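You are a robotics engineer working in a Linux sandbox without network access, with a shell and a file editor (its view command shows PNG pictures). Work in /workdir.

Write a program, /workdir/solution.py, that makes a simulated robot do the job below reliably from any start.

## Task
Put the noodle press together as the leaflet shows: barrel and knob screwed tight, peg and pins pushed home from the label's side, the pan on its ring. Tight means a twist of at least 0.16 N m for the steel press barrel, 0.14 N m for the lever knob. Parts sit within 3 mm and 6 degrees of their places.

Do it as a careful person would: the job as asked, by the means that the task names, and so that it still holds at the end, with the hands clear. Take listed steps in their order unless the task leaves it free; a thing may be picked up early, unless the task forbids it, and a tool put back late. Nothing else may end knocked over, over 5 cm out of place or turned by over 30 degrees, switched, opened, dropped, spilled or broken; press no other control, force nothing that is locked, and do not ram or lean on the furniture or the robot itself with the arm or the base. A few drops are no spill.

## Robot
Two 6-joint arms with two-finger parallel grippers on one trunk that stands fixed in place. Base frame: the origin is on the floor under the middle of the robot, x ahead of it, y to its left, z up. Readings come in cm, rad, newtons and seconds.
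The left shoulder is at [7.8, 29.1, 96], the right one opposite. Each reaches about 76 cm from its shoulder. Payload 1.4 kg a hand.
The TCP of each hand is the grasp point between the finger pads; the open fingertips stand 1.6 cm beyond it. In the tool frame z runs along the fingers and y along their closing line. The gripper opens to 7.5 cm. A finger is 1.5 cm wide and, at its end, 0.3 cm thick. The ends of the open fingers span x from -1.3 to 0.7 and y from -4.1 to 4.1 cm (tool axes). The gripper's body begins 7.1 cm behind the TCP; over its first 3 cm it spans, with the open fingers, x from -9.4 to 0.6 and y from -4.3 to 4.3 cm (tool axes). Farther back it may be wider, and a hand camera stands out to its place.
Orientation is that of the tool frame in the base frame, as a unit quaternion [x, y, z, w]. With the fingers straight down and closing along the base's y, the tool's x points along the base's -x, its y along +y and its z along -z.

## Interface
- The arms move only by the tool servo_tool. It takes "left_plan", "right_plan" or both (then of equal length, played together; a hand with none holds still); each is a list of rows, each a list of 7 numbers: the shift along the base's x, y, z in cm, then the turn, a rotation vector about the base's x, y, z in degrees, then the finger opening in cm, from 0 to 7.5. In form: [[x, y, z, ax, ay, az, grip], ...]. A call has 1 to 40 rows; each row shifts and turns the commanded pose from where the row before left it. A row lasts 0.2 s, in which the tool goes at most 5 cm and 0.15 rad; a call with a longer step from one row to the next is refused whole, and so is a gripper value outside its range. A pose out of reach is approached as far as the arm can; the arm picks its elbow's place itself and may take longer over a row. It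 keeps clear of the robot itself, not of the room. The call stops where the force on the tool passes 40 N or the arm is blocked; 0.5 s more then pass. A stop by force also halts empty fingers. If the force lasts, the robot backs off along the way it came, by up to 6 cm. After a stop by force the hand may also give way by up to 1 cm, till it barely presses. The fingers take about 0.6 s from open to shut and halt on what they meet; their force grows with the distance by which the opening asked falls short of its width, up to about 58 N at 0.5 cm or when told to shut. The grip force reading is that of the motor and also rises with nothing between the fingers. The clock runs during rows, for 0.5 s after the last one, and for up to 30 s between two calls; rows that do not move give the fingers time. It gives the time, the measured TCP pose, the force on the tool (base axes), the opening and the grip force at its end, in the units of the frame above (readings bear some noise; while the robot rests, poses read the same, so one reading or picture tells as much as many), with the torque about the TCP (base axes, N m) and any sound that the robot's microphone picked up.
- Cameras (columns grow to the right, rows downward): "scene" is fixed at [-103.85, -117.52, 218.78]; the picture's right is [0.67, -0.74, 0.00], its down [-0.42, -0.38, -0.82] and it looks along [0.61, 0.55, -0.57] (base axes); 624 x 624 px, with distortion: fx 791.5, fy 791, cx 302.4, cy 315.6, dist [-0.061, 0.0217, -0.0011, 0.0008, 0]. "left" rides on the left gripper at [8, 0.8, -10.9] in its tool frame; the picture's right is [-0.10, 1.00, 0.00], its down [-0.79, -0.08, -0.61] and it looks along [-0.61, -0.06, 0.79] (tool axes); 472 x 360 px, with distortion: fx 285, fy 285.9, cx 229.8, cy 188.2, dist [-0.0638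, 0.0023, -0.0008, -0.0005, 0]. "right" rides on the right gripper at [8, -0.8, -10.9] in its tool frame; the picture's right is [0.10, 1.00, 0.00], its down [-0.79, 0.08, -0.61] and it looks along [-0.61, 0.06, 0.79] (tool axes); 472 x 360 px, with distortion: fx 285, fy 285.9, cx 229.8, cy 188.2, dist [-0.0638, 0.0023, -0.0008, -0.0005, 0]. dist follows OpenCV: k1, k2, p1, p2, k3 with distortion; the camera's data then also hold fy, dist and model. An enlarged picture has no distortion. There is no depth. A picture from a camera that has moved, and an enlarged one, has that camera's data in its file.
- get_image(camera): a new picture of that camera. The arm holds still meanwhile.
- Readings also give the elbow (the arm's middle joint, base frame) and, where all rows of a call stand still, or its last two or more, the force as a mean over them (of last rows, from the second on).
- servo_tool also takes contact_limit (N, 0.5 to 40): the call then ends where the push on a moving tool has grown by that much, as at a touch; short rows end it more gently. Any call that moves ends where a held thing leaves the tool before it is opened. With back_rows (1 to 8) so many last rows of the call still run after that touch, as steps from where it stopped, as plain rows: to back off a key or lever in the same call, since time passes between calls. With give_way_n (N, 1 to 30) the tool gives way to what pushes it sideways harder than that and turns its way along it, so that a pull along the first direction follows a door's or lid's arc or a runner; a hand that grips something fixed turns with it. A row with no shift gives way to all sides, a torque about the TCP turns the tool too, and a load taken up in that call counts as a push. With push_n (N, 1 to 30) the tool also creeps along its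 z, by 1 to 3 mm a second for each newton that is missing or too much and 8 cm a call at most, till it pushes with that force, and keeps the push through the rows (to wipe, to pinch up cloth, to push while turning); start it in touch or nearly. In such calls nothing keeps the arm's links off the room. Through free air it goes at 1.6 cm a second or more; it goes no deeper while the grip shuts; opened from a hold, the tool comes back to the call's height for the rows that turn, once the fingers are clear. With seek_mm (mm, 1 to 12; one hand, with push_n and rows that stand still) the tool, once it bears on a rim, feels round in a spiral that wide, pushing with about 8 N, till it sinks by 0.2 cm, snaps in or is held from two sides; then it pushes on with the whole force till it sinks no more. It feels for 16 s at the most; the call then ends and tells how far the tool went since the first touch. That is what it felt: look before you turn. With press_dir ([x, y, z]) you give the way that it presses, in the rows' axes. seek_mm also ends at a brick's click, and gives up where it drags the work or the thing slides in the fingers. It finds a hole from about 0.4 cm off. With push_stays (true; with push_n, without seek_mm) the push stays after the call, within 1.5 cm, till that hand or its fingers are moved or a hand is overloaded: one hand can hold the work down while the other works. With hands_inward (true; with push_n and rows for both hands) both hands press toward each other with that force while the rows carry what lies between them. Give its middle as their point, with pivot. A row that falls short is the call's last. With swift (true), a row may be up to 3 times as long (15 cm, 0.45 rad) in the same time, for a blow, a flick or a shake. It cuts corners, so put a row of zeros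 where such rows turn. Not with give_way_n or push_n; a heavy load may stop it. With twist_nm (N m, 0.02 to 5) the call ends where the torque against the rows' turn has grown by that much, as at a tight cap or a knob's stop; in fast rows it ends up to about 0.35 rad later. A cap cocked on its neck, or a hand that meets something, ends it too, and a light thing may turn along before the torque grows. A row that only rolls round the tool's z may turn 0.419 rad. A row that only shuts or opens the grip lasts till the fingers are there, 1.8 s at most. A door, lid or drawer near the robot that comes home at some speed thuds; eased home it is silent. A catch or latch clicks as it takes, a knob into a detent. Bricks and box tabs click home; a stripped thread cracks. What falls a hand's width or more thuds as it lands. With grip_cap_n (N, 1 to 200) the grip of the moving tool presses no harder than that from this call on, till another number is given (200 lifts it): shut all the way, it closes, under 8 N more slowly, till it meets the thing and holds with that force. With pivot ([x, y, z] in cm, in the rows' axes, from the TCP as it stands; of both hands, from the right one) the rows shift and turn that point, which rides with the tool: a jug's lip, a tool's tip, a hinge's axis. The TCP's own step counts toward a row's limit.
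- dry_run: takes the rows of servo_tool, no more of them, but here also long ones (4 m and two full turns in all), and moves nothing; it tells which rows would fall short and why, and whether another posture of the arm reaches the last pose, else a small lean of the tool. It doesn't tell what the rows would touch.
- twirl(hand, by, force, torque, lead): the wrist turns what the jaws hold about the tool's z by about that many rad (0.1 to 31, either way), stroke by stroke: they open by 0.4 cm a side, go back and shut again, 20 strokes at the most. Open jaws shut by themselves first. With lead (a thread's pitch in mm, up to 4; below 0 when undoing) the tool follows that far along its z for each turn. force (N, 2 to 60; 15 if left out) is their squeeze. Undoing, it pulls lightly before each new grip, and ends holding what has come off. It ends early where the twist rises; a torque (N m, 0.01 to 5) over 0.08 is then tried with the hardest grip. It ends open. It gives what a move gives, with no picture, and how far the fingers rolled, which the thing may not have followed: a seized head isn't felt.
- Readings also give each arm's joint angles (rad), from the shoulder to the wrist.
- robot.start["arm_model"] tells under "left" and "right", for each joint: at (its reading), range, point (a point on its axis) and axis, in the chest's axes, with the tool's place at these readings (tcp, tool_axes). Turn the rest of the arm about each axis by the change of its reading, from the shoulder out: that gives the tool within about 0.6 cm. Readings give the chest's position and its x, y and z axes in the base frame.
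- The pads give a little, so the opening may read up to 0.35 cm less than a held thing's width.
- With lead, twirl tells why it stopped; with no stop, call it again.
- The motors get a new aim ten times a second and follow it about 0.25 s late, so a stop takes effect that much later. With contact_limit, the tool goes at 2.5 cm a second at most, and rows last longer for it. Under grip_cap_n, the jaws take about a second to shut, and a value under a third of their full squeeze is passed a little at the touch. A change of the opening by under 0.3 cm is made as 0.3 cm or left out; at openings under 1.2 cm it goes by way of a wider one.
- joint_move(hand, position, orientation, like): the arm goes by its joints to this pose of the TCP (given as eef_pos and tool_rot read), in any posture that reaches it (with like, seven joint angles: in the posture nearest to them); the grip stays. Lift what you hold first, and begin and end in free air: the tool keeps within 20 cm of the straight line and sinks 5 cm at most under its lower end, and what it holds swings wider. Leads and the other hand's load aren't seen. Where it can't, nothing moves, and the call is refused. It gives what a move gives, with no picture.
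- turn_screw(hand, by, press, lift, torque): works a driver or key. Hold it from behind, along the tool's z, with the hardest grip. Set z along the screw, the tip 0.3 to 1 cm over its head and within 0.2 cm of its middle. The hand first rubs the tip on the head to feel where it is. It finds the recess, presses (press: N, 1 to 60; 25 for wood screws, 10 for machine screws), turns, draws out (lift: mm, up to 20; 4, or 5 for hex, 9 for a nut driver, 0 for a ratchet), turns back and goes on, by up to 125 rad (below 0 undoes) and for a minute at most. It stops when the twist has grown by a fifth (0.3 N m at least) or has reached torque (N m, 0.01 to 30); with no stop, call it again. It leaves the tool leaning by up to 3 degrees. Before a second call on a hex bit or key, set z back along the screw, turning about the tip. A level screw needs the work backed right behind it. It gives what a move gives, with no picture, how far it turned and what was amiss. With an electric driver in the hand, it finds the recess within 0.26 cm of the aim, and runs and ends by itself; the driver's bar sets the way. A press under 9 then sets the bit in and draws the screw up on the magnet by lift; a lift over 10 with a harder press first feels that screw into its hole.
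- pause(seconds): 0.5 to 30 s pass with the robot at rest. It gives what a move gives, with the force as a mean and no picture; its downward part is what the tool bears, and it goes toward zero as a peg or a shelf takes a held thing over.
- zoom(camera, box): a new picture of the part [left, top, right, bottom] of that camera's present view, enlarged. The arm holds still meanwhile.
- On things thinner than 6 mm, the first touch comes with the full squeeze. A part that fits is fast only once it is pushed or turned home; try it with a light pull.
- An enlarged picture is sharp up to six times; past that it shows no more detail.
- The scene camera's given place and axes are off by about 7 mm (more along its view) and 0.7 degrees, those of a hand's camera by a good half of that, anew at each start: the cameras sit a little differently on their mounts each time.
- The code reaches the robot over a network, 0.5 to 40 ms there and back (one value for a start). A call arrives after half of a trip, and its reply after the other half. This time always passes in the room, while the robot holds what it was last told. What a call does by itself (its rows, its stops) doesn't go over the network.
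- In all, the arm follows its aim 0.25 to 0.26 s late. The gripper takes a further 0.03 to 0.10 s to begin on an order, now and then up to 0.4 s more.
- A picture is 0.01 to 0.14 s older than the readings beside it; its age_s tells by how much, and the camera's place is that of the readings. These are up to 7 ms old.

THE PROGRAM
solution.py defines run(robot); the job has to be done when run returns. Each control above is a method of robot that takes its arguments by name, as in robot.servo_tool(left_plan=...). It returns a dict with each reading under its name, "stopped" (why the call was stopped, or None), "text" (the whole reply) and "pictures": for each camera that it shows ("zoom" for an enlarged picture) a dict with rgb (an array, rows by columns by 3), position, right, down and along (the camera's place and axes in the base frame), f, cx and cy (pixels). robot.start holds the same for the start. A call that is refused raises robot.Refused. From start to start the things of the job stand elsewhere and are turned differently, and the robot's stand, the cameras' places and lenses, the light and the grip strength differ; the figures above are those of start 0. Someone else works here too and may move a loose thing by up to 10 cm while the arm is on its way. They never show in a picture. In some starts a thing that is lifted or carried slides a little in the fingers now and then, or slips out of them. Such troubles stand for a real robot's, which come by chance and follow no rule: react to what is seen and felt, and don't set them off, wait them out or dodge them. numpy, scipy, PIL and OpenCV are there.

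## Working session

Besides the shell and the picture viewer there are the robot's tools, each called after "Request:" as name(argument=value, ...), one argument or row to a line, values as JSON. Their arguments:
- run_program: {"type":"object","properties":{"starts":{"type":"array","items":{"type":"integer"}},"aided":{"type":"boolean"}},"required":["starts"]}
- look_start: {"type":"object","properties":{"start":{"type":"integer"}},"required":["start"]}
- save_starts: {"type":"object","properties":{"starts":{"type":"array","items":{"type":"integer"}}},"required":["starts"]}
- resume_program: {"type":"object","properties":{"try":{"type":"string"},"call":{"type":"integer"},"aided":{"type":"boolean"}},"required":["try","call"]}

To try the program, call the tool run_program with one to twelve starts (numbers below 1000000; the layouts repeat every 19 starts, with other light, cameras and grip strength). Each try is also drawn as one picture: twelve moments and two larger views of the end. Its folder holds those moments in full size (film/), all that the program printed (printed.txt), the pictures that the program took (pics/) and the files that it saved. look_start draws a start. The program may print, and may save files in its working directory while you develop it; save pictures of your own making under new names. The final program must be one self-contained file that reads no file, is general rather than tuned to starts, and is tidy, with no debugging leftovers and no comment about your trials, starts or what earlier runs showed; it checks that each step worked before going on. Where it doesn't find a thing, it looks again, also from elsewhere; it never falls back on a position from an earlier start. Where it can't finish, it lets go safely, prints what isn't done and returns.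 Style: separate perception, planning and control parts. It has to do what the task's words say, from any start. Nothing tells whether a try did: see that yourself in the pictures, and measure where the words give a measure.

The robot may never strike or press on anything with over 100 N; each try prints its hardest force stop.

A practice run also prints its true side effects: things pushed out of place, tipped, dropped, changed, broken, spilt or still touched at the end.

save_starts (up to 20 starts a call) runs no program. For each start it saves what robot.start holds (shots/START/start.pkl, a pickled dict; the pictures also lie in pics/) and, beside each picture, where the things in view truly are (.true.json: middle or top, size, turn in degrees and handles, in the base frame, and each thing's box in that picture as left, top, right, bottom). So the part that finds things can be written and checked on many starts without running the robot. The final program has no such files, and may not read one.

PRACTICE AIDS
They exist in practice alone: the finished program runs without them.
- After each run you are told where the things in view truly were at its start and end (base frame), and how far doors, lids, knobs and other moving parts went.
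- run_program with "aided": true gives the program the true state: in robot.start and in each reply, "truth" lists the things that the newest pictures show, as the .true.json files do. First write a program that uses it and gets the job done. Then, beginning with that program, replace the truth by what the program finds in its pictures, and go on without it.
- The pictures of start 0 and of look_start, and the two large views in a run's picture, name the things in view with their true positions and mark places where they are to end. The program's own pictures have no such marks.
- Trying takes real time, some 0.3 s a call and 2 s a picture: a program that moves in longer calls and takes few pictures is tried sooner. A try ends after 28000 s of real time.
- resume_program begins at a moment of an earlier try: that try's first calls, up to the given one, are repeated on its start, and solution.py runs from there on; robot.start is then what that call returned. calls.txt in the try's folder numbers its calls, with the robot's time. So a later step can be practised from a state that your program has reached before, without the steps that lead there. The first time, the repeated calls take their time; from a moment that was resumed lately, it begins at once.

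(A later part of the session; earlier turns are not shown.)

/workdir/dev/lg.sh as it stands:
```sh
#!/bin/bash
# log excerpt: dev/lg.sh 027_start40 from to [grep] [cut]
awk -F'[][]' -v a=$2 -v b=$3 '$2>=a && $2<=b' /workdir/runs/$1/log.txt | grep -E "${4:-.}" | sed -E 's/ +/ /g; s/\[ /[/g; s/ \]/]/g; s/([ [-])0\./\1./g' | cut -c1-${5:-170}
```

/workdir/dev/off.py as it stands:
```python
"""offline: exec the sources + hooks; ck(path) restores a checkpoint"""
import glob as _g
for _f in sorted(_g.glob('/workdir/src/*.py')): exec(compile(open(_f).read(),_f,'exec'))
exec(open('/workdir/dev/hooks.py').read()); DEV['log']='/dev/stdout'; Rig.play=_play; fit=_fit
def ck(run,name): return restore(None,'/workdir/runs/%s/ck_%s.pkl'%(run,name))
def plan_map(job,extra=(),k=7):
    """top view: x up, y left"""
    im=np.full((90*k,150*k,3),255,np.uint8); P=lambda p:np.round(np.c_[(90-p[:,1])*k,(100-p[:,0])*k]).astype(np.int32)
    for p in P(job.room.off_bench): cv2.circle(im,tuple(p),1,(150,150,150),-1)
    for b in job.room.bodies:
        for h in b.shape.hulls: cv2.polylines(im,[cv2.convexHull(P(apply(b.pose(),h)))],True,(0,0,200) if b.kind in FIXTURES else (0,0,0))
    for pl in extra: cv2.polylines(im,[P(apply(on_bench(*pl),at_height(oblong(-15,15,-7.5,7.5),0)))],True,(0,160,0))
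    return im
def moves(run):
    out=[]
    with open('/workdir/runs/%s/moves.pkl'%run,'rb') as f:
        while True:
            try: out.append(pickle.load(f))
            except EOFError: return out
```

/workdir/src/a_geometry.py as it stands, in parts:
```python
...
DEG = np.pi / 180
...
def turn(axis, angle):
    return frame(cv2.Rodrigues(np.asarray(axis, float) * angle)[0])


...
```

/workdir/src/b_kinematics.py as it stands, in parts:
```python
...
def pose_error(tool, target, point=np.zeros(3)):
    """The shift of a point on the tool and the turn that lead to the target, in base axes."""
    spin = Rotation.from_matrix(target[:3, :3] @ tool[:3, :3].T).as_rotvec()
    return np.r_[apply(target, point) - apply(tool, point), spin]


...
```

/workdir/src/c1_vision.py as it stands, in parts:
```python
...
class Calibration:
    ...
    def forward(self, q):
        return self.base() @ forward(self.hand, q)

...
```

```bash
cd /workdir && cut -c1-330 runs/029_start3/log.txt | grep -vE "^(left|right)_|^chest|^time|joints allow"
```

```text
[4] start left offset [ 0.04 -0.   -0.19  0.    0.01 -0.  ] mrad [ 1.03  5.43 -2.55  3.45  1.03 -3.19] band [ 4.03 19.49 10.34 17.33 10.03 12.62]
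[6] start right offset [-0.08 -0.06 -0.07  0.    0.01 -0.  ] mrad [-1.73  3.44 -5.6   9.46 -0.11 -2.06] band [ 2.88 12.84  7.71 23.5   8.96  9.42]
[7] time: 16.3
[7] err [ 0.51  0.14  1.79  0.02 -0.06 -0.02] right trail [ -0.84 -16.86  -1.22 -33.8   -6.55  -5.5 ]
[9] jm left offset [-0.05 -0.03 -0.08 -0.    0.   -0.  ] mrad [ 0.03 -0.12  2.04  0.89 -0.77  0.35] band [ 2.06 16.32 14.15 15.21  9.47 10.6 ]
[11] jm right offset [ 0.03 -0.02 -0.39 -0.    0.01 -0.  ] mrad [ 1.78  3.9   6.65 -3.69  5.84  2.07] band [ 6.34 18.25 10.6  19.1  10.66 12.11]
[12] time: 26.5
[14] pause left offset [-0.08 -0.05 -0.08  0.    0.01 -0.  ] mrad [ 1.45  1.72 -1.92  6.19  1.07 -3.31] band [ 4.82 16.07 13.99 15.76 12.66 12.52]
[16] pause right offset [ 0.1  -0.08 -0.05 -0.    0.    0.  ] mrad [-0.44  7.98 -9.71  6.12  0.91 -3.32] band [ 9.01 10.13 19.2  17.88 13.12 13.95]
[17] (357, 472, 3) 2.92 times; it has an f, cx and cy of its own
[19] zoom left offset [ 0.11 -0.08 -0.02 -0.    0.01  0.  ] mrad [  2.76   8.01 -11.25   8.56   1.8    2.4 ] band [ 2.36 18.06 14.41 14.87 12.65 11.49]
[20] (624, 624, 3)
[21] !! [] stopped in row 2 (left hand): the force on the tool changed by as much as was asked; the commanded pose now lies on the row's line, as far along as the tool got
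[21] time: 40.6
stopped in row 2 (left hand): the force on the tool changed by as much as was asked; the commanded pose now lies on the row's line, as far along as the tool got
[23] cl left offset [-0.07  0.16 -0.18  0.    0.    0.  ] mrad [-3.59 -1.02  7.7  -5.44  0.4  -2.17] band [ 5.46 16.36 16.51 14.25 13.94 14.01]
[25] cl right offset [ 0.02 -0.29 -0.08 -0.    0.   -0.  ] mrad [-5.97  5.92 -5.6   3.37 -0.51 -4.51] band [ 4.76 15.16 12.7  19.17 10.07 10.09]
[27] dither2 [-2.46  9.74 -2.45  1.47 -2.18 -0.8 ]
[29] dither2 [-4.12 -3.37 11.24 -0.09 -0.13 -2.44]
[31] dither2 [-1.72  2.26 -4.85  4.34  0.19 -2.75]
[33] dither2 [-5.92 -3.35  7.28 -5.31 -4.09 -6.72]
[35] dither2 [ 0.36 -6.43  0.09  4.1   0.56 -1.93]
[37] dither2 [ 0.17  2.98  5.27 -0.1   3.26 -1.81]
[39] dither1 [-1.26 -3.97  6.37  0.89  0.73 -1.27]
[41] dither1 [-5.7  -6.27 14.3  -5.93  0.68 -2.89]
[43] dither1 [-4.1  -0.2   8.74 -5.03  1.52 -1.97]
[45] dither1 [ 1.95 -5.37 20.04 -6.81  2.74 -0.67]
[47] dither1 [-1.41 -2.57 12.72 -8.32  2.61  0.05]
[49] dither1 [-1.56 -1.39  5.81 -4.52  1.4  -1.7 ]
```

```bash
cd /workdir && dev/lg.sh 027_start45 291 365 "hold|SLID|measure|miss" 165; cat > /tmp/m2.py <<'E'
import sys
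exec(open('/workdir/dev/off.py').read())
a,b=int(sys.argv[2]),int(sys.argv[3]); R=turn(Z,-158*DEG)[:3,:3]
for m in moves(sys.argv[1]):
    if a<=m['call']<=b and m['hand']==(sys.argv[4:] or ['left'])[0]:
        e=pose_error(forward(m['hand'],m['read0']),forward(m['hand'],m['read'])); I=lambda v:np.round(1e3*v).astype(int)
        print(m['call'],m['who'][-2],'da',I(m['aims'][-1]-m['aim0']),'dq',I(m['read']-m['read0']),'tr',I(m['aims'][-1]-m['read']),R.T@e[:3])
E
python3 /tmp/m2.py 027_start45 296 318 | sed -E 's/ +/ /g; s/\[ /[/g'; cat src/c1_vision.py | sed -n 1,404p
```

```text
[297] hold upright .72 .3 [.02 .07 -.08 .01 .01 -.] down [.63 . .77]
[297] measure [(0.63, 305), (0.75, 372)] stand [-.1 .11 .05 -. -. -.01] part [-.04 .01 .02 -. -.02 -.01] slack [.01 -.08 -.16 . .01 .] guides [. . .]
[308] measure [(0.59, 281), (0.74, 347)] stand [.34 -1.05 .08 . . -.01] part [.04 -.03 -.02 . .01 .] slack [.1 .14 -1.11 . .01 .] guides [. . .]
[308] miss [-.18 1.22 -.1] [-.09 .33 -.41]
[319] measure [(0.65, 280), (0.73, 328)] stand [-.11 .3 .06 -. . .01] part [. .02 .01 -. -. .] slack [.04 .04 -.72 . .01 .] guides [. . .]
[319] miss [-.25 .69 .14] [2.19 .88 -.02]
[329] measure [(0.56, 285), (0.73, 313)] stand [-.1 .25 .17 -. -. -.] part [-.01 -.02 -.06 -. -.01 -.] slack [-.07 -.12 -.51 . .01 .] guides [. . .]
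[329] miss [-.06 .34 .23] [1.93 .35 -.76]
[343] measure [(0.52, 244), (0.78, 266)] stand [.13 -1.05 .18 . -. .] part [.08 .01 -.11 -. -.01 .01] slack [.34 .17 -1.2 -. . .] guides [. . .]
[343] miss [.3 1.11 .05] [-.55 -.34 1.39]
[354] measure [(0.58, 235), (0.78, 280)] stand [-.21 .45 .3 -. . .02] part [.04 -.01 .01 -. .01 .01] slack [.09 -.04 -.93 . -. .] guides [. . .]
[354] miss [-.07 .63 -.03] [2.24 .65 .14]
[364] measure [(0.56, 245), (0.77, 327)] stand [.1 .26 .18 .01 -. -.02] part [-.11 -.02 .02 -. -.02 -.] slack [.05 . -.17 -.01 . -.01] guides [. . .]
[364] miss [.25 .64 -.09] [1.96 .28 -1.45]
298 glide da [67 30 -37 -16 60 30] dq [51 27 -2 -18 30 30] tr [10 18 -28 -19 20 -6] [0.14 1.99 -0.79]
299 settle da [0 2 0 0 0 0] dq [1 3 0 -4 2 2] tr [8 17 -28 -15 18 -8] [-0.09 0.08 -0.05]
300 settle da [0 0 0 30 0 0] dq [2 3 1 1 3 -1] tr [7 14 -29 15 16 -7] [0.02 0.01 -0.17]
301 settle da [0 0 0 3 0 0] dq [0 0 0 0 0 0] tr [7 14 -29 18 16 -7] [0. 0. 0.]
302 settle da [0 0 0 4 0 0] dq [-1 3 -5 15 0 1] tr [7 11 -24 7 16 -8] [0.17 -0.11 -0.1 ]
303 settle da [0 0 -10 0 0 0] dq [0 -1 -4 0 0 0] tr [8 12 -30 7 17 -8] [-0.06 0.02 0.15]
304 settle da [0 0 -2 0 0 0] dq [1 0 -7 0 1 1] tr [7 12 -25 7 15 -9] [-0.12 0.07 0.25]
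305 settle da [0 0 0 8 0 0] dq [0 0 0 0 0 0] tr [7 12 -25 16 15 -9] [-0. -0.01 0. ]
306 settle da [0 0 0 4 0 0] dq [2 0 0 5 4 1] tr [5 12 -25 15 11 -9] [0.1 -0.02 -0.03]
309 glide da [33 25 -20 0 24 20] dq [24 20 -15 11 41 8] tr [14 16 -31 3 -6 2] [0.04 0.46 -0.32]
310 settle da [0 9 -20 0 -47 0] dq [0 10 -16 13 -6 -1] tr [14 16 -34 -10 -47 3] [-0.02 0.13 0. ]
311 settle da [0 0 0 -25 -9 4] dq [0 3 -4 3 0 1] tr [13 13 -30 -38 -56 5] [-0.03 0.03 0. ]
312 settle da [0 0 0 -10 -14 0] dq [0 0 -1 0 -1 0] tr [13 13 -29 -48 -69 5] [-0. 0.02 0. ]
313 settle da [0 0 0 -12 -12 0] dq [0 0 0 0 -1 0] tr [14 13 -29 -59 -80 5] [-0. 0.01 0. ]
314 settle da [0 0 0 -12 -12 0] dq [1 0 0 0 -1 -1] tr [13 12 -29 -71 -92 6] [0.01 0.04 0.01]
315 settle da [0 0 0 -12 -9 0] dq [0 2 -3 2 -3 -2] tr [13 11 -26 -85 -98 8] [-0.01 0.03 0.01]
316 settle da [0 0 0 -9 0 6] dq [0 0 0 -1 1 1] tr [13 11 -26 -93 -99 12] [-0.02 -0. 0. ]
317 settle da [0 0 0 -9 -3 6] dq [0 0 0 0 -1 -1] tr [13 10 -26 -102 -102 19] [0. 0.02 0. ]


# ======================================================================================
# Perception 1: fitting the models' edges to pictures
# ======================================================================================

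class Unknown:
    """A vector that the pictures are to tell, with a normal prior around zero."""

    def __init__(self, spread):
        self.spread = np.array(spread, float)
        self.value = np.zeros(len(self.spread))


def spread6(shifts, turns):
    """Spreads of a pose from cm and degrees, each a number or one per axis."""
    return np.r_[np.broadcast_to(shifts, 3), np.broadcast_to(turns, 3) * DEG]


class Calibration:
    """What lies between an arm's readings and the true poses of its tool and camera."""

    PLAY = np.array([0.16, 0.07, 0.02, 0.03, 0.07, 0.07]) * DEG

    def __init__(self, hand):
        self.hand = hand
        self.offsets = Unknown(np.array([1.2, 1.5, 1.5, 2.5, 2.5, 2.5]) * DEG)
        self.footing = Unknown(spread6((0.9, 0.4, 0.5), (0.4, 0.8, 0.05)))
        self.mount = Unknown(spread6(0.35, 0.3))

    def base(self):
        at = frame(origin=arm_base(self.hand))
        return at @ twist(self.footing.value) @ inv(at)

    def forward(self, q):
        return self.base() @ forward(self.hand, q)

    def inverse(self, tools):
        return inverse(self.hand, inv(self.base()) @ tools)

    def balls(self, q, riding):
        centres, radii = arm_balls(self.hand, q, riding)
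        return apply(self.base(), centres), radii

    def true_joints(self, read, strain=0.0):
        return read + self.offsets.value + joint_sag(self.hand, read) - self.PLAY * strain

    def read_joints(self, true, strain=0.0):
        return 2 * true - self.true_joints(true, strain)


class Stance:
    """An arm as it stands at one moment."""

    def __init__(self, calibration, read, strain, width):
        self.calibration, self.hand, self.width = calibration, calibration.hand, width
        self.bent = calibration.true_joints(read, strain) - calibration.offsets.value
        self.slack = Unknown(spread6(0.05, 0.1))
        self.unknowns = [calibration.offsets, calibration.footing, self.slack]

    def joints(self):
        return self.bent + self.calibration.offsets.value

    def pose(self):
        return self.calibration.forward(self.joints()) @ twist(self.slack.value)

    def balls(self):
        return self.calibration.balls(self.joints(), hand_balls(self.width))


class Body:
    """A thing of the job. It stands in the room or rides on a carrier: the stand or a hand."""

    def __init__(self, kind, pivot, spread, rest=None):
        self.kind, self.shape = kind, SHAPES[kind]
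        self.put(pivot, spread, rest)

    def put(self, pivot, spread, rest=None, carrier=None):
        """Believe it at carrier * pivot * rest, give or take the spread about the pivot."""
        self.carrier, self.pivot, self.error = carrier, pivot, Unknown(spread)
        self.rest = np.eye(4) if rest is None else rest

    def loosen(self, spread):
        self.put(self.pivot @ twist(self.error.value), spread, self.rest, self.carrier)

    def local(self):
        return self.pivot @ twist(self.error.value) @ self.rest

    def chain(self, picture=None):
        """The carriers, a hand taken as it stood when the picture was made."""
        if self.carrier is None:
            return []
        if isinstance(self.carrier, Body):
            return [self.carrier]
        return [picture.stances[self.carrier.hand] if picture else self.carrier.stance]

    def pose(self, picture=None):
        chain = self.chain(picture)
        return chain[0].pose() @ self.local() if chain else self.local()

    @property
    def unknowns(self):
        return [self.error]

    def middle(self):
        return apply(self.pose(), self.shape.middle)


def camera_pose(data):
    u, _, v = np.linalg.svd(np.array([data["right"], data["down"], data["along"]], float).T)
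    return frame(u @ v, data["position"])


# Paints: the hue in degrees, its spread, and the least depth of colour.
HUES = {"green": (-135, 20, 0.08), "yellow": (-82, 17, 0.13), "brown": (-55, 11, 0.15), "red": (-20, 19, 0.15)}


class Picture:
    """A pinhole picture, with the arms' stances at its moment."""

    def __init__(self, data, camera, stances, mount, tool_read=None):
        self.camera, self.stances, self.mount = camera, stances, mount
        self.focal = np.array([data["f"], data.get("fy") or data["f"]], float)
        self.centre = np.array([data["cx"], data["cy"]], float) + PIXEL_SHIFT
        self.rgb = np.ascontiguousarray(data["rgb"][..., :3])
        if data.get("dist") is not None:
            self.rgb = cv2.undistort(self.rgb, self.intrinsics(), np.array(data["dist"], float))
        self.size = np.array(self.rgb.shape[1::-1])
        self.given = camera_pose(data)
        self.stance = stances.get(camera)
        self.unknowns = [mount]
        if self.stance:
            self.given = inv(tool_read) @ self.given
            self.unknowns += self.stance.unknowns
            self.gripper = gripper_shape(self.stance.width)
        self._tones = self._paints = None

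    def intrinsics(self):
        return np.array([[self.focal[0], 0, self.centre[0]], [0, self.focal[1], self.centre[1]], [0, 0, 1]])

    def pose(self):
        mounted = self.given @ twist(self.mount.value)
        return self.stance.pose() @ mounted if self.stance else mounted

    def view_of(self, body):
        return inv(self.pose()) @ body.pose(self)

    def project(self, points):
        return points[..., :2] / np.maximum(points[..., 2:], 1e-3) * self.focal + self.centre

    def tones(self):
        """Brightness and two colour differences; colour counts more, as shadows leave it alone."""
        if self._tones is None:
            mix = np.array([[0.33, 0.34, 0.33], [1.1, -1.1, 0], [-0.35, -0.35, 0.7]], np.float32)
            self._tones = cv2.GaussianBlur(cv2.transform(self.rgb.astype(np.float32), mix), (0, 0), 0.8)
        return self._tones

    def paints(self):
        """How much each pixel looks like each paint, judged against the bench's green."""
        if self._paints is None:
            logs = np.log(cv2.GaussianBlur(self.rgb.astype(np.float32), (0, 0), 0.9) + 8)
            chroma, light = logs[..., ::2] - logs[..., 1:2], logs.mean(-1)
            greenish = (chroma[..., 0] < -0.09) & (chroma[..., 1] < -0.02) & (light > 3.9)
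            bench = np.median(chroma[greenish], 0) if greenish.sum() > 3000 else np.float32([-0.21, -0.21])
            a, b = np.moveaxis(chroma - bench - 0.21, -1, 0)
            hue, depth = np.arctan2(b, a) / np.float32(DEG), np.hypot(a, b)
            paints = {name: np.clip((depth - least) / 0.07, 0, 1) * np.exp(-0.5 * (wrap(hue - mean, 360) / spread) ** 4)
                      for name, (mean, spread, least) in HUES.items()}
            paints["grey"] = np.clip((0.17 - depth) / 0.07, 0, 1)
            usual = cv2.blur(paints["green"] * light, (61, 61)) / (cv2.blur(paints["green"], (61, 61)) + 1e-4)
            odd = np.clip((np.abs(light - usual) - 0.12) / 0.4, 0, 1)
            paints["steel"] = np.maximum(np.minimum(paints["green"] + paints["grey"], 1) * odd, 0.7 * paints["grey"])
            self._paints = {name: (255 * np.clip(p, 0, 1)).astype(np.uint8) for name, p in paints.items()}
        return self._paints

    def silhouette(self, shape, view, grow=0):
        mask = np.zeros(self.rgb.shape[:2], np.uint8)
        for hull in shape.hulls:
            seen = apply(view, hull)
            if seen[:, 2].max() > 2:
                seen[:, 2] = np.maximum(seen[:, 2], 1.0)
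                cv2.fillConvexPoly(mask, cv2.convexHull(np.round(self.project(seen)).astype(np.int32)), 1)
        return cv2.dilate(mask, np.ones((2 * grow + 1,) * 2, np.uint8)) > 0

    def open_view(self, bodies, grow=2):
        """The pixels that show neither the robot nor any of the given bodies."""
        back = inv(self.pose())
        covered = self.silhouette(self.gripper, back @ self.stance.pose(), 5).astype(np.uint8)
        for centres, radii in [s.balls() for s in self.stances.values() if s is not self.stance]:
            for centre, radius in zip(apply(back, centres), radii):
                if centre[2] > max(radius, 0.5 * norm(centre[:2])):
                    size = 1.25 * (radius + 0.3) * self.focal[0] * norm(centre) / centre[2] ** 2
                    cv2.circle(covered, tuple(int(v) for v in self.project(centre)), int(size), 1, -1)
        for body in bodies:
            covered |= self.silhouette(body.shape, self.view_of(body), grow)
        return covered == 0

    def contrast(self, pixels, normals, reach):
        """Along each normal, from -reach to reach: where the edges are and how strong, 0 to 1."""
        steps = np.arange(-reach - 2, reach + 3)
        line = pixels[:, None] + steps[:, None] * normals[:, None]
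        profile = 0
        for aside in (-2, 0, 2):
            at = (line + aside * normals[:, None, ::-1] * (-1, 1)).astype(np.float32)
            profile = profile + cv2.remap(self.tones(), at, None, cv2.INTER_LINEAR, borderMode=cv2.BORDER_REPLICATE) / 3
        slope = norm(profile[:, 2:] - profile[:, :-2]) / 2
        before, here, after = slope[:, :-2], slope[:, 1:-1], slope[:, 2:]
        peak = (here > before) & (here >= after)
        places = steps[2:-2] + np.where(peak, 0.5 * (before - after) / np.minimum(before - 2 * here + after, -1e-6), 0)
        strength = np.maximum(here / (profile[:, 2:-2, 0] + 50) - 0.008, 0) * peak
        return places, strength / (strength + 0.025)

    def blocked(self, points, bodies):
        """Which points (camera frame) the robot or the given bodies hide."""
        pose = self.pose()
        solids = [(b.shape, b.pose(self)) for b in bodies]
        if self.stance:
            solids.append((self.gripper, self.stance.pose()))
        balls = [s.balls() for hand, s in self.stances.items() if hand != self.camera]
        return hidden_from(pose[:3, 3], apply(pose, points), solids, balls)


def hidden_from(eye, points, solids, balls):
    """Which points lie behind posed shapes or behind sets of balls."""
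    hidden = np.zeros(len(points), bool)
    ranges = norm(points - eye)
    rays = (points - eye) / ranges[:, None]
    for shape, pose in solids:
        middle = apply(pose, shape.middle) - eye
        near = ~hidden & (middle @ middle - (rays @ middle) ** 2 < (shape.radius + 0.2) ** 2)
        if near.any():
            back = inv(pose)
            hidden[near] = shape.hides(apply(back, eye), apply(back, points[near]), 0.06)
    for centres, radii in balls:
        ahead = rays @ (centres - eye).T
        along = np.clip(ahead, 0, ranges[:, None])
        hidden |= (((centres - eye) ** 2).sum(1) - 2 * along * ahead + along ** 2 < (1.15 * radii + 0.1) ** 2).any(1)
    return hidden


PIXEL_SHIFT = 0.0


def outline(picture, shape, view, others, most=350):
    """Evenly spread edge points of a shape that are in view: model points and image normals."""
    eye = inv(view)[:3, 3]
    points, tangents = shape.edges(eye)
    seen = apply(view, points)
    pixels = picture.project(seen)
    along = picture.project(seen + Shape.STEP * tangents @ view[:3, :3].T) - pixels
    share = norm(along) / 3 * ((seen[:, 2] > 2) & (pixels > 5).all(1) & (pixels < picture.size - 6).all(1))
    share *= min(1.0, 2 * most / max(np.minimum(share, 1).sum(), 1))
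    keep = np.flatnonzero(np.arange(len(points)) * 0.6180339887 % 1 < share)
    keep = keep[~shape.hides(eye, points[keep], -0.03)]
    keep = keep[~picture.blocked(seen[keep], others)]
    return points[keep], along[keep][:, ::-1] * (1, -1) / norm(along[keep])[:, None]


def edge_gradients(picture, view, points, normals):
    """Places of points along their normals, and how a twist of the body changes them."""
    seen = apply(view, points)
    pull = normals * picture.focal / seen[:, 2:]
    pull = np.c_[pull, -(pull * seen[:, :2]).sum(1) / seen[:, 2]] @ view[:3, :3]
    return (picture.project(seen) * normals).sum(1), np.c_[pull, np.cross(points, pull)]


def search_edges(strength, effect):
    """Cross-entropy search for the standard-normal error that lays most points on edges."""
    _, sizes, axes = np.linalg.svd(effect, full_matrices=False)
    sizes = sizes / np.sqrt(len(effect))
    axes = axes[sizes > 0.6]
    if not len(axes):
        return np.zeros(effect.shape[1])
    effect = (effect @ axes.T).astype(np.float32)
    reach, rows = strength.shape[1] // 2, np.arange(len(effect))[:, None]
    random = np.random.default_rng(0)
    tries, scale = random.normal(size=(3000, len(axes))) * 1.3, np.full(len(axes), 0.6)
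    for blur in np.geomspace(max(sizes[0] / 6, 1.0), 0.8, 5):
        field = np.zeros_like(strength, np.float32)
        for k in range(-int(2.5 * blur), int(2.5 * blur) + 1):
            np.maximum(field, np.roll(strength, k, 1) * np.exp(-0.5 * (k / blur) ** 2), out=field)
        field[:, [0, -1]] = field.mean()
        places = np.clip((effect @ tries.T.astype(np.float32) + reach + 0.5).astype(int), 0, 2 * reach)
        score = field[rows, places].mean(0) - 0.004 * (tries ** 2).sum(1)
        best = tries[np.argsort(-score)[:25]]
        scale = np.minimum(0.75 * scale, 1.5 * blur / sizes[:len(axes)])
        tries = np.vstack([best, np.repeat(best, 36, 0) + random.normal(size=(900, len(axes))) * scale])
    return best[0] @ axes


class Match:
    """The edges of one body in one picture, found within a covariance of its expected view."""

    def __init__(self, picture, body, covariance, others):
        self.picture, self.body = picture, body
        self.quality, self.count = 0.0, 0
        expected = picture.view_of(body)
        root = np.linalg.cholesky(covariance + np.diag(spread6(0.02, 0.1) ** 2))
        error = np.zeros(6)
        for stage, width in enumerate((None, 2.5, 1.2)):
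            view = expected @ twist(root @ error)
            if stage < 2:
                points, normals = outline(picture, body.shape, view, others, 150 if stage == 0 else 350)
            if len(points) < 12:
                return
            places, effect = edge_gradients(picture, view, points, normals)
            effect = effect @ root
            reach = int(np.clip(3 * norm(effect).mean() + 4, 6, 110)) if stage == 0 else 7
            offsets, strength = picture.contrast(picture.project(apply(view, points)), normals, reach)
            if stage == 0:
                error = search_edges(strength, effect)
                continue
            step, rows = np.zeros(6), np.arange(len(points))
            for tolerance in (width, 0.75 * width, 0.6 * width):
                fit = strength * np.exp(-0.5 * ((offsets - (effect @ step)[:, None]) / tolerance) ** 2)
                pick = fit.argmax(1)
                weights, found = fit[rows, pick], offsets[rows, pick]
                step = np.linalg.solve(effect.T @ (effect * weights[:, None]) + np.eye(6),
                                       effect.T @ (weights * found) - error)
            error = error + step
        self.view, self.count = expected @ twist(root @ error), len(points)
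        self.points, self.normals, self.places = points, normals, places + found
        self.weights = strength[rows, pick] * (np.abs(found - effect @ step) < 2.5)
        self.quality = self.agreement(self.view)

    def agreement(self, view=None):
        """The share of the edges in view that the picture bears out, 0 to 1."""
        view = self.picture.view_of(self.body) if view is None else view
        misses = self.places - edge_gradients(self.picture, view, self.points, self.normals)[0]
        return float((self.weights * np.exp(-0.5 * (misses / 1.3) ** 2)).mean())


class Adjustment:
    """Least squares over some unknowns, from any number of matches."""

    def __init__(self, unknowns):
        self.unknowns = list(dict.fromkeys(unknowns))
        ends = np.cumsum([len(u.value) for u in self.unknowns])
        self.starts = {u: end - len(u.value) for u, end in zip(self.unknowns, ends)}
        self.prior = np.concatenate([u.spread for u in self.unknowns]) ** -2.0
        self.covariance = np.diag(1 / self.prior)

    def effect(self, picture, body):
        """The body's view, the columns that bear on it, and their effect as twists of the body."""
        view = picture.view_of(body)
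        back, columns, twists = inv(view), [], []
        involved = picture.unknowns + body.unknowns + [u for c in body.chain(picture) for u in c.unknowns]
        for unknown in dict.fromkeys(involved):
            for i in range(len(unknown.value) if unknown in self.starts else 0):
                unknown.value[i] += 1e-5
                d = (back @ picture.view_of(body)) * 1e5
                unknown.value[i] -= 1e-5
                columns.append(self.starts[unknown] + i)
                twists.append([d[0, 3], d[1, 3], d[2, 3], d[2, 1], d[0, 2], d[1, 0]])
        return view, np.array(columns, int), np.array(twists).reshape(-1, 6).T

    def match(self, picture, body, bodies, inflate=1.0):
        _, columns, effect = self.effect(picture, body)
        covariance = effect @ self.covariance[np.ix_(columns, columns)] @ effect.T
        return Match(picture, body, covariance * inflate ** 2, [b for b in bodies if b is not body])

    def solve(self, matches, tolerances=(20, 6, 2.5, 1.2, 1.0), rounds=2):
        for _ in range(rounds):
            terms = []
            for m in matches:
                view, columns, effect = self.effect(m.picture, m.body)
                places, gradients = edge_gradients(m.picture, view, m.points, m.normals)
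                terms.append((columns, gradients @ effect, m.places - places, m.weights * min(1.0, 100 / m.count)))
            values = np.concatenate([u.value for u in self.unknowns])
            step = np.zeros(len(values))
            for tolerance in tolerances:
                information, pull = np.diag(self.prior), -self.prior * values
                for columns, gradients, misses, weights in terms:
                    weights = weights / (1 + ((misses - gradients @ step[columns]) / tolerance) ** 2) ** 1.5
                    information[np.ix_(columns, columns)] += gradients.T @ (gradients * weights[:, None])
                    pull[columns] += gradients.T @ (weights * misses)
                step = np.linalg.solve(information, pull)
            for unknown, start in self.starts.items():
                unknown.value += step[start:start + len(unknown.value)]
            tolerances = tolerances[-3:]
        self.covariance = np.linalg.inv(information)


def fit(pictures, targets, bodies, also=(), rounds=2, fixed=False):
    """Fit the targets' poses, unless they are fixed, and other unknowns to the pictures.

    Gives each target's quality of fit and number of edge points."""
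    adjustment = Adjustment([b.error for b in targets if not fixed] + list(also))
    matches = []
    for body, picture in itertools.product(targets, pictures):
        match = adjustment.match(picture, body, bodies, 1.5 if matches else 1.0)
        if match.quality > 0.25:
            matches.append(match)
            adjustment.solve(matches, rounds=1)
    for _ in range(rounds - 1):
        matches = [adjustment.match(p, b, bodies, 3.0) for p in pictures for b in targets]
        matches = [m for m in matches if m.count]
        adjustment.solve([m for m in matches if m.quality > 0.2])
    result = {}
    for body in targets:
        own = [m for m in matches if m.body is body]
        count = sum(m.count for m in own)
        result[body] = (sum(m.agreement() * m.count for m in own) / max(count, 1), count)
    return result
```

```bash
cd /workdir && wc -l src/* && cat src/f_control*
```

```text
   294 src/a_geometry.py
   127 src/b_kinematics.py
   404 src/c1_vision.py
   229 src/c2_finder.py
    79 src/d_room.py
   688 src/e_plan.py
   217 src/f_control.py
   649 src/g_job.py
  2687 total


# ======================================================================================
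# Control
# ======================================================================================

STIFFNESS = np.array([80.0, 80.0, 80.0, 10.0, 10.0, 10.0])
DEAD_BAND = np.array([0.006, 0.020, 0.014, 0.016, 0.016, 0.011])
JOINT_SETS = np.array(list(itertools.product((0.0, 1.0), repeat=6)))[1:]


class Arm:
    """One arm's state. Each joint trails its aim by a bias and, either way, by its friction."""

    def __init__(self, hand, reply):
        self.hand, self.calibration = hand, Calibration(hand)
        self.bias, self.friction, self.heading = np.zeros(6), DEAD_BAND.copy(), np.zeros(6)
        self.grip, self.aim, self.pressing = 7.5, None, np.zeros(6)
        self.held, self.held_width, self.weight = None, 0.0, 0.0
        self.tool_read = self.read = self.width = self.stance = None
        self.note(reply)
        self.camera = inv(forward(hand, self.read)) @ camera_pose(reply["pictures"][hand])

    def note(self, reply):
        hand = self.hand
        tool = frame(Rotation.from_quat(reply[hand + "_tool_rot"]).as_matrix(), reply[hand + "_eef_pos"])
        self.width, self.torque = reply[hand + "_grip_width"], np.array(reply[hand + "_torque"])
        self.force = np.array(reply.get(hand + "_mean force", reply[hand + "_contact_force"]))
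        read, trust = np.delete(reply[hand + "_joint angles"], 2), np.repeat([0.07, 1.0], 3)
        slopes = jacobian(hand, read) * trust[:, None]
        miss = pose_error(forward(hand, read), tool) * trust
        self.read, self.tool_read = read + np.linalg.solve(slopes.T @ slopes + 0.7 * np.eye(6), slopes.T @ miss), tool
        if self.aim is None:
            self.aim = self.read.copy()
        self.stance = Stance(self.calibration, self.read, self.strain(), self.width)

    def strain(self):
        return np.clip(2 * (self.aim - self.read - self.bias) / self.friction, -1, 1)

    def joints(self):
        return self.stance.joints()

    def tool(self):
        return self.calibration.forward(self.joints())

    def holds(self):
        return self.width > 0.3 * self.held_width

    def yield_to(self, q, force, torque=np.zeros(3), point=np.zeros(3)):
        """How far the aims have to lead for the tool to exert a force (N) and torque (N m)."""
        return jacobian(self.hand, q, point).T @ np.r_[np.asarray(force) / 100, torque] / STIFFNESS

    def wrench(self, force, point):
        """A force at a point on the tool, as a force and a torque about the TCP."""
        return np.r_[force, np.cross(self.tool()[:3, :3] @ point, force) / 100]

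    def lead(self, q):
        """What the aims need beyond friction to keep the arm at q with its load."""
        if self.held is None:
            return self.bias
        middle = apply(self.held.local(), self.held.shape.middle)
        return self.bias + self.yield_to(q, self.weight * Z, point=middle)

    def aims_along(self, path, wrenches=np.zeros(6)):
        """Aims for rows of true joint angles and of wrenches; a joint that need not move keeps its aim."""
        aims, aim, reached = [], self.aim - self.pressing, self.joints()
        wrenches = np.broadcast_to(wrenches, np.shape(path))
        self.heading = np.zeros(6)
        for i, q in enumerate(path):
            ahead = path[min(i + 2, len(path) - 1)] - reached
            moves = (np.abs(ahead) > 0.0012) | (self.heading * (q - reached) > 0)
            self.heading = np.where(moves, np.sign(np.where(np.abs(q - reached) > 0.002, q - reached, ahead)), self.heading)
            wanted = self.calibration.read_joints(q, self.heading) + self.lead(q) + self.friction * self.heading
            aim, reached = np.where(moves, wanted, aim), np.where(moves, q, reached)
            self.pressing = self.yield_to(q, wrenches[i, :3], wrenches[i, 3:]) if wrenches[i].any() else np.zeros(6)
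            aims.append(aim + self.pressing)
        return np.array(aims)

    def learn(self, before):
        """After a move through free air, correct bias and friction by how far the joints trail."""
        trail = self.aim - self.read - self.lead(self.joints()) - self.friction * self.heading
        stuck = np.abs(self.read - before) < 0.0015
        trail = np.clip(trail + 0.002 * stuck * self.heading, -0.02, 0.02) * np.abs(self.heading)
        self.bias = np.clip(self.bias + 0.45 * trail, -3 * DEAD_BAND, 3 * DEAD_BAND)
        self.friction = np.clip(self.friction + 0.15 * trail * self.heading, 0.4 * DEAD_BAND, 2 * DEAD_BAND)

    def rest_aim(self):
        return self.read + self.lead(self.joints())


def rows_between(a, b, grip):
    step = pose_error(a, b)
    count = int(max(norm(step[:3]) / 4.8, norm(step[3:]) / 0.145)) + 1
    return [[*map(float, step[:3] / count), *map(float, step[3:] / count / DEG), float(grip)]] * count


def paced(hand, corners, speed):
    """Joint angles for each row along a path that slows down at its corners."""
    path = []
    for a, b in zip(corners, corners[1:]):
        tools = forward(hand, np.linspace(a, b, 9))
        steps = np.array([pose_error(s, t) for s, t in zip(tools, tools[1:])])
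        rows = max(8 * norm(steps[:, :3]).max() / 4.0, 8 * norm(steps[:, 3:]).max() / 0.125, np.abs(b - a).max() / 0.12)
        count = int(rows / speed + 2.5)
        pace = np.minimum(np.minimum(np.arange(count), np.arange(count)[::-1]) + 1, 3)
        path += list(a + np.outer(np.cumsum(pace) / pace.sum(), b - a))


class Rig:
    """The robot: both arms and the cameras."""

    def __init__(self, robot):
        self.robot = robot
        self.arms = {hand: Arm(hand, robot.start) for hand in HANDS}
        self.scene_mount = Unknown(spread6((0.8, 0.8, 1.5), 0.8))

    def other(self, arm):
        return self.arms[HANDS[1 - HANDS.index(arm.hand)]]

    def note(self, reply):
        for arm in self.arms.values():
            arm.note(reply)

    def as_picture(self, data, camera):
        stances = {hand: arm.stance for hand, arm in self.arms.items()}
        if camera == "scene":
            return Picture(data, camera, stances, self.scene_mount)
        arm = self.arms[camera]
        return Picture(data, camera, stances, arm.calibration.mount, forward(camera, arm.read))

    def picture(self, camera, box=None):
        if box is None:
            reply, name = self.robot.get_image(camera=camera), camera
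        else:
            reply, name = self.robot.zoom(camera=camera, box=[int(v) for v in box]), "zoom"
        return self.as_picture(reply["pictures"][name], camera)

    def play(self, aims, rest=0, **stops):
        """Send rows of joint aims to one arm or both. A stop raises Halted."""
        plans = {}
        for arm, joints in aims.items():
            joints = np.clip(np.vstack([arm.aim, joints]), JOINT_LOW + 0.005, JOINT_HIGH - 0.005)
            tools, arm.aim = forward(arm.hand, joints), joints[-1]
            plans[arm] = [row for a, b in zip(tools, tools[1:]) for row in rows_between(a, b, arm.grip)]
        length = max(len(rows) for rows in plans.values()) + rest
        for arm, rows in plans.items():
            rows += [[0.0] * 6 + [float(arm.grip)]] * (length - len(rows))
        for i in range(0, length, 40):
            reply = self.robot.servo_tool(**{arm.hand + "_plan": rows[i:i + 40] for arm, rows in plans.items()}, **stops)
            self.note(reply)
            if reply["stopped"]:
                for arm in plans:
                    arm.aim, arm.pressing = arm.read.copy(), np.zeros(6)
                raise Halted(str(reply["stopped"]))

    def follow(self, paths, free=True):
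        """Move along rows of true joint angles; free says that nothing is being touched."""
        before = {arm: arm.read for arm in paths}
        self.play({arm: arm.aims_along(path) for arm, path in paths.items()}, rest=int(free))
        for arm in paths:
            if arm.held and not arm.holds():
                raise Halted("the %s has slipped out" % arm.held.kind)
            if free:
                arm.learn(before[arm])

    def travel(self, arm, corners):
        self.follow({arm: paced(arm.hand, corners, 0.75 if arm.held else 1.0)})

    def line(self, arm, targets, pace=1.2):
        """True joint angles along straight lines of the tool, at most pace cm a row."""
        tools = [arm.tool()]
        for target in targets:
            step = pose_error(tools[-1], target)
            count = int(max(norm(step[:3]), 15 * norm(step[3:])) / pace + 1.5)
            t = np.arange(1, count + 1) / count
            tools += [blend(tools[-1], target, share) for share in 0.6 * t + 0.2 * (1 - np.cos(np.pi * t))]
        path = arm.calibration.inverse(np.array(tools[1:]))
        if np.isnan(path).any():
            raise Stuck("out of the %s arm's reach" % arm.hand)
        return path

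    def glide(self, arm, *targets, pace=1.2, free=True):
        self.follow({arm: self.line(arm, targets, pace)}, free)

    def settle(self, arm, target, point=np.zeros(3), within=0.1, angle=1.0, axis=Z, along=0.15, tries=8):
        """Bring a point on the tool to its target by nudging the joints that help most."""
        scale = np.eye(6) / np.repeat([within, angle * DEG], 3)
        scale[:3, :3] += np.outer(axis, axis) * (1 / along - 1 / within)
        for attempt in range(tries + 1):
            miss = scale @ pose_error(arm.tool(), target, point)
            if norm(miss) < 1 + 0.07 * attempt or attempt == tries:
                return norm(miss)
            slopes = scale @ jacobian(arm.hand, arm.joints(), point) * JOINT_SETS[:, None]
            steps = np.linalg.pinv(slopes) @ miss
            jerks = (0.0025 + 0.0015 * (steps * arm.strain() <= 0)) * JOINT_SETS
            expected = norm(miss - (slopes @ steps[..., None])[..., 0]) ** 2 + ((slopes * jerks[:, None]) ** 2).sum((1, 2))
            expected += 3 * (np.abs(steps) < 0.0015).sum(1, where=JOINT_SETS > 0)
            goal = arm.joints() + steps[expected.argmin()]
            self.follow({arm: np.linspace(arm.joints(), goal, 2 + int(np.abs(steps[expected.argmin()]).max() / 0.03))[1:]})

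    def press(self, moves, **stops):
        """Move along rows of true joint angles against something that takes the given wrenches."""
        self.play({arm: arm.aims_along(path, wrenches) for arm, (path, wrenches) in moves.items()}, rest=1, **stops)

    def set_grip(self, arm, width):
        arm.grip = width
        self.play({arm: [arm.aim]})
        if width > 0 and abs(arm.width - width) > 0.4:
            self.play({arm: [arm.aim]}, rest=2)

    def relax(self, *arms):
        """Take the aims back to where the arms are, so that they press on nothing."""
        self.play({arm: np.linspace(arm.aim, arm.rest_aim(), 3 + int(np.abs(arm.aim - arm.read).max() / 0.05))[1:]
                   for arm in arms})
        for arm in arms:
            arm.pressing = np.zeros(6)
```

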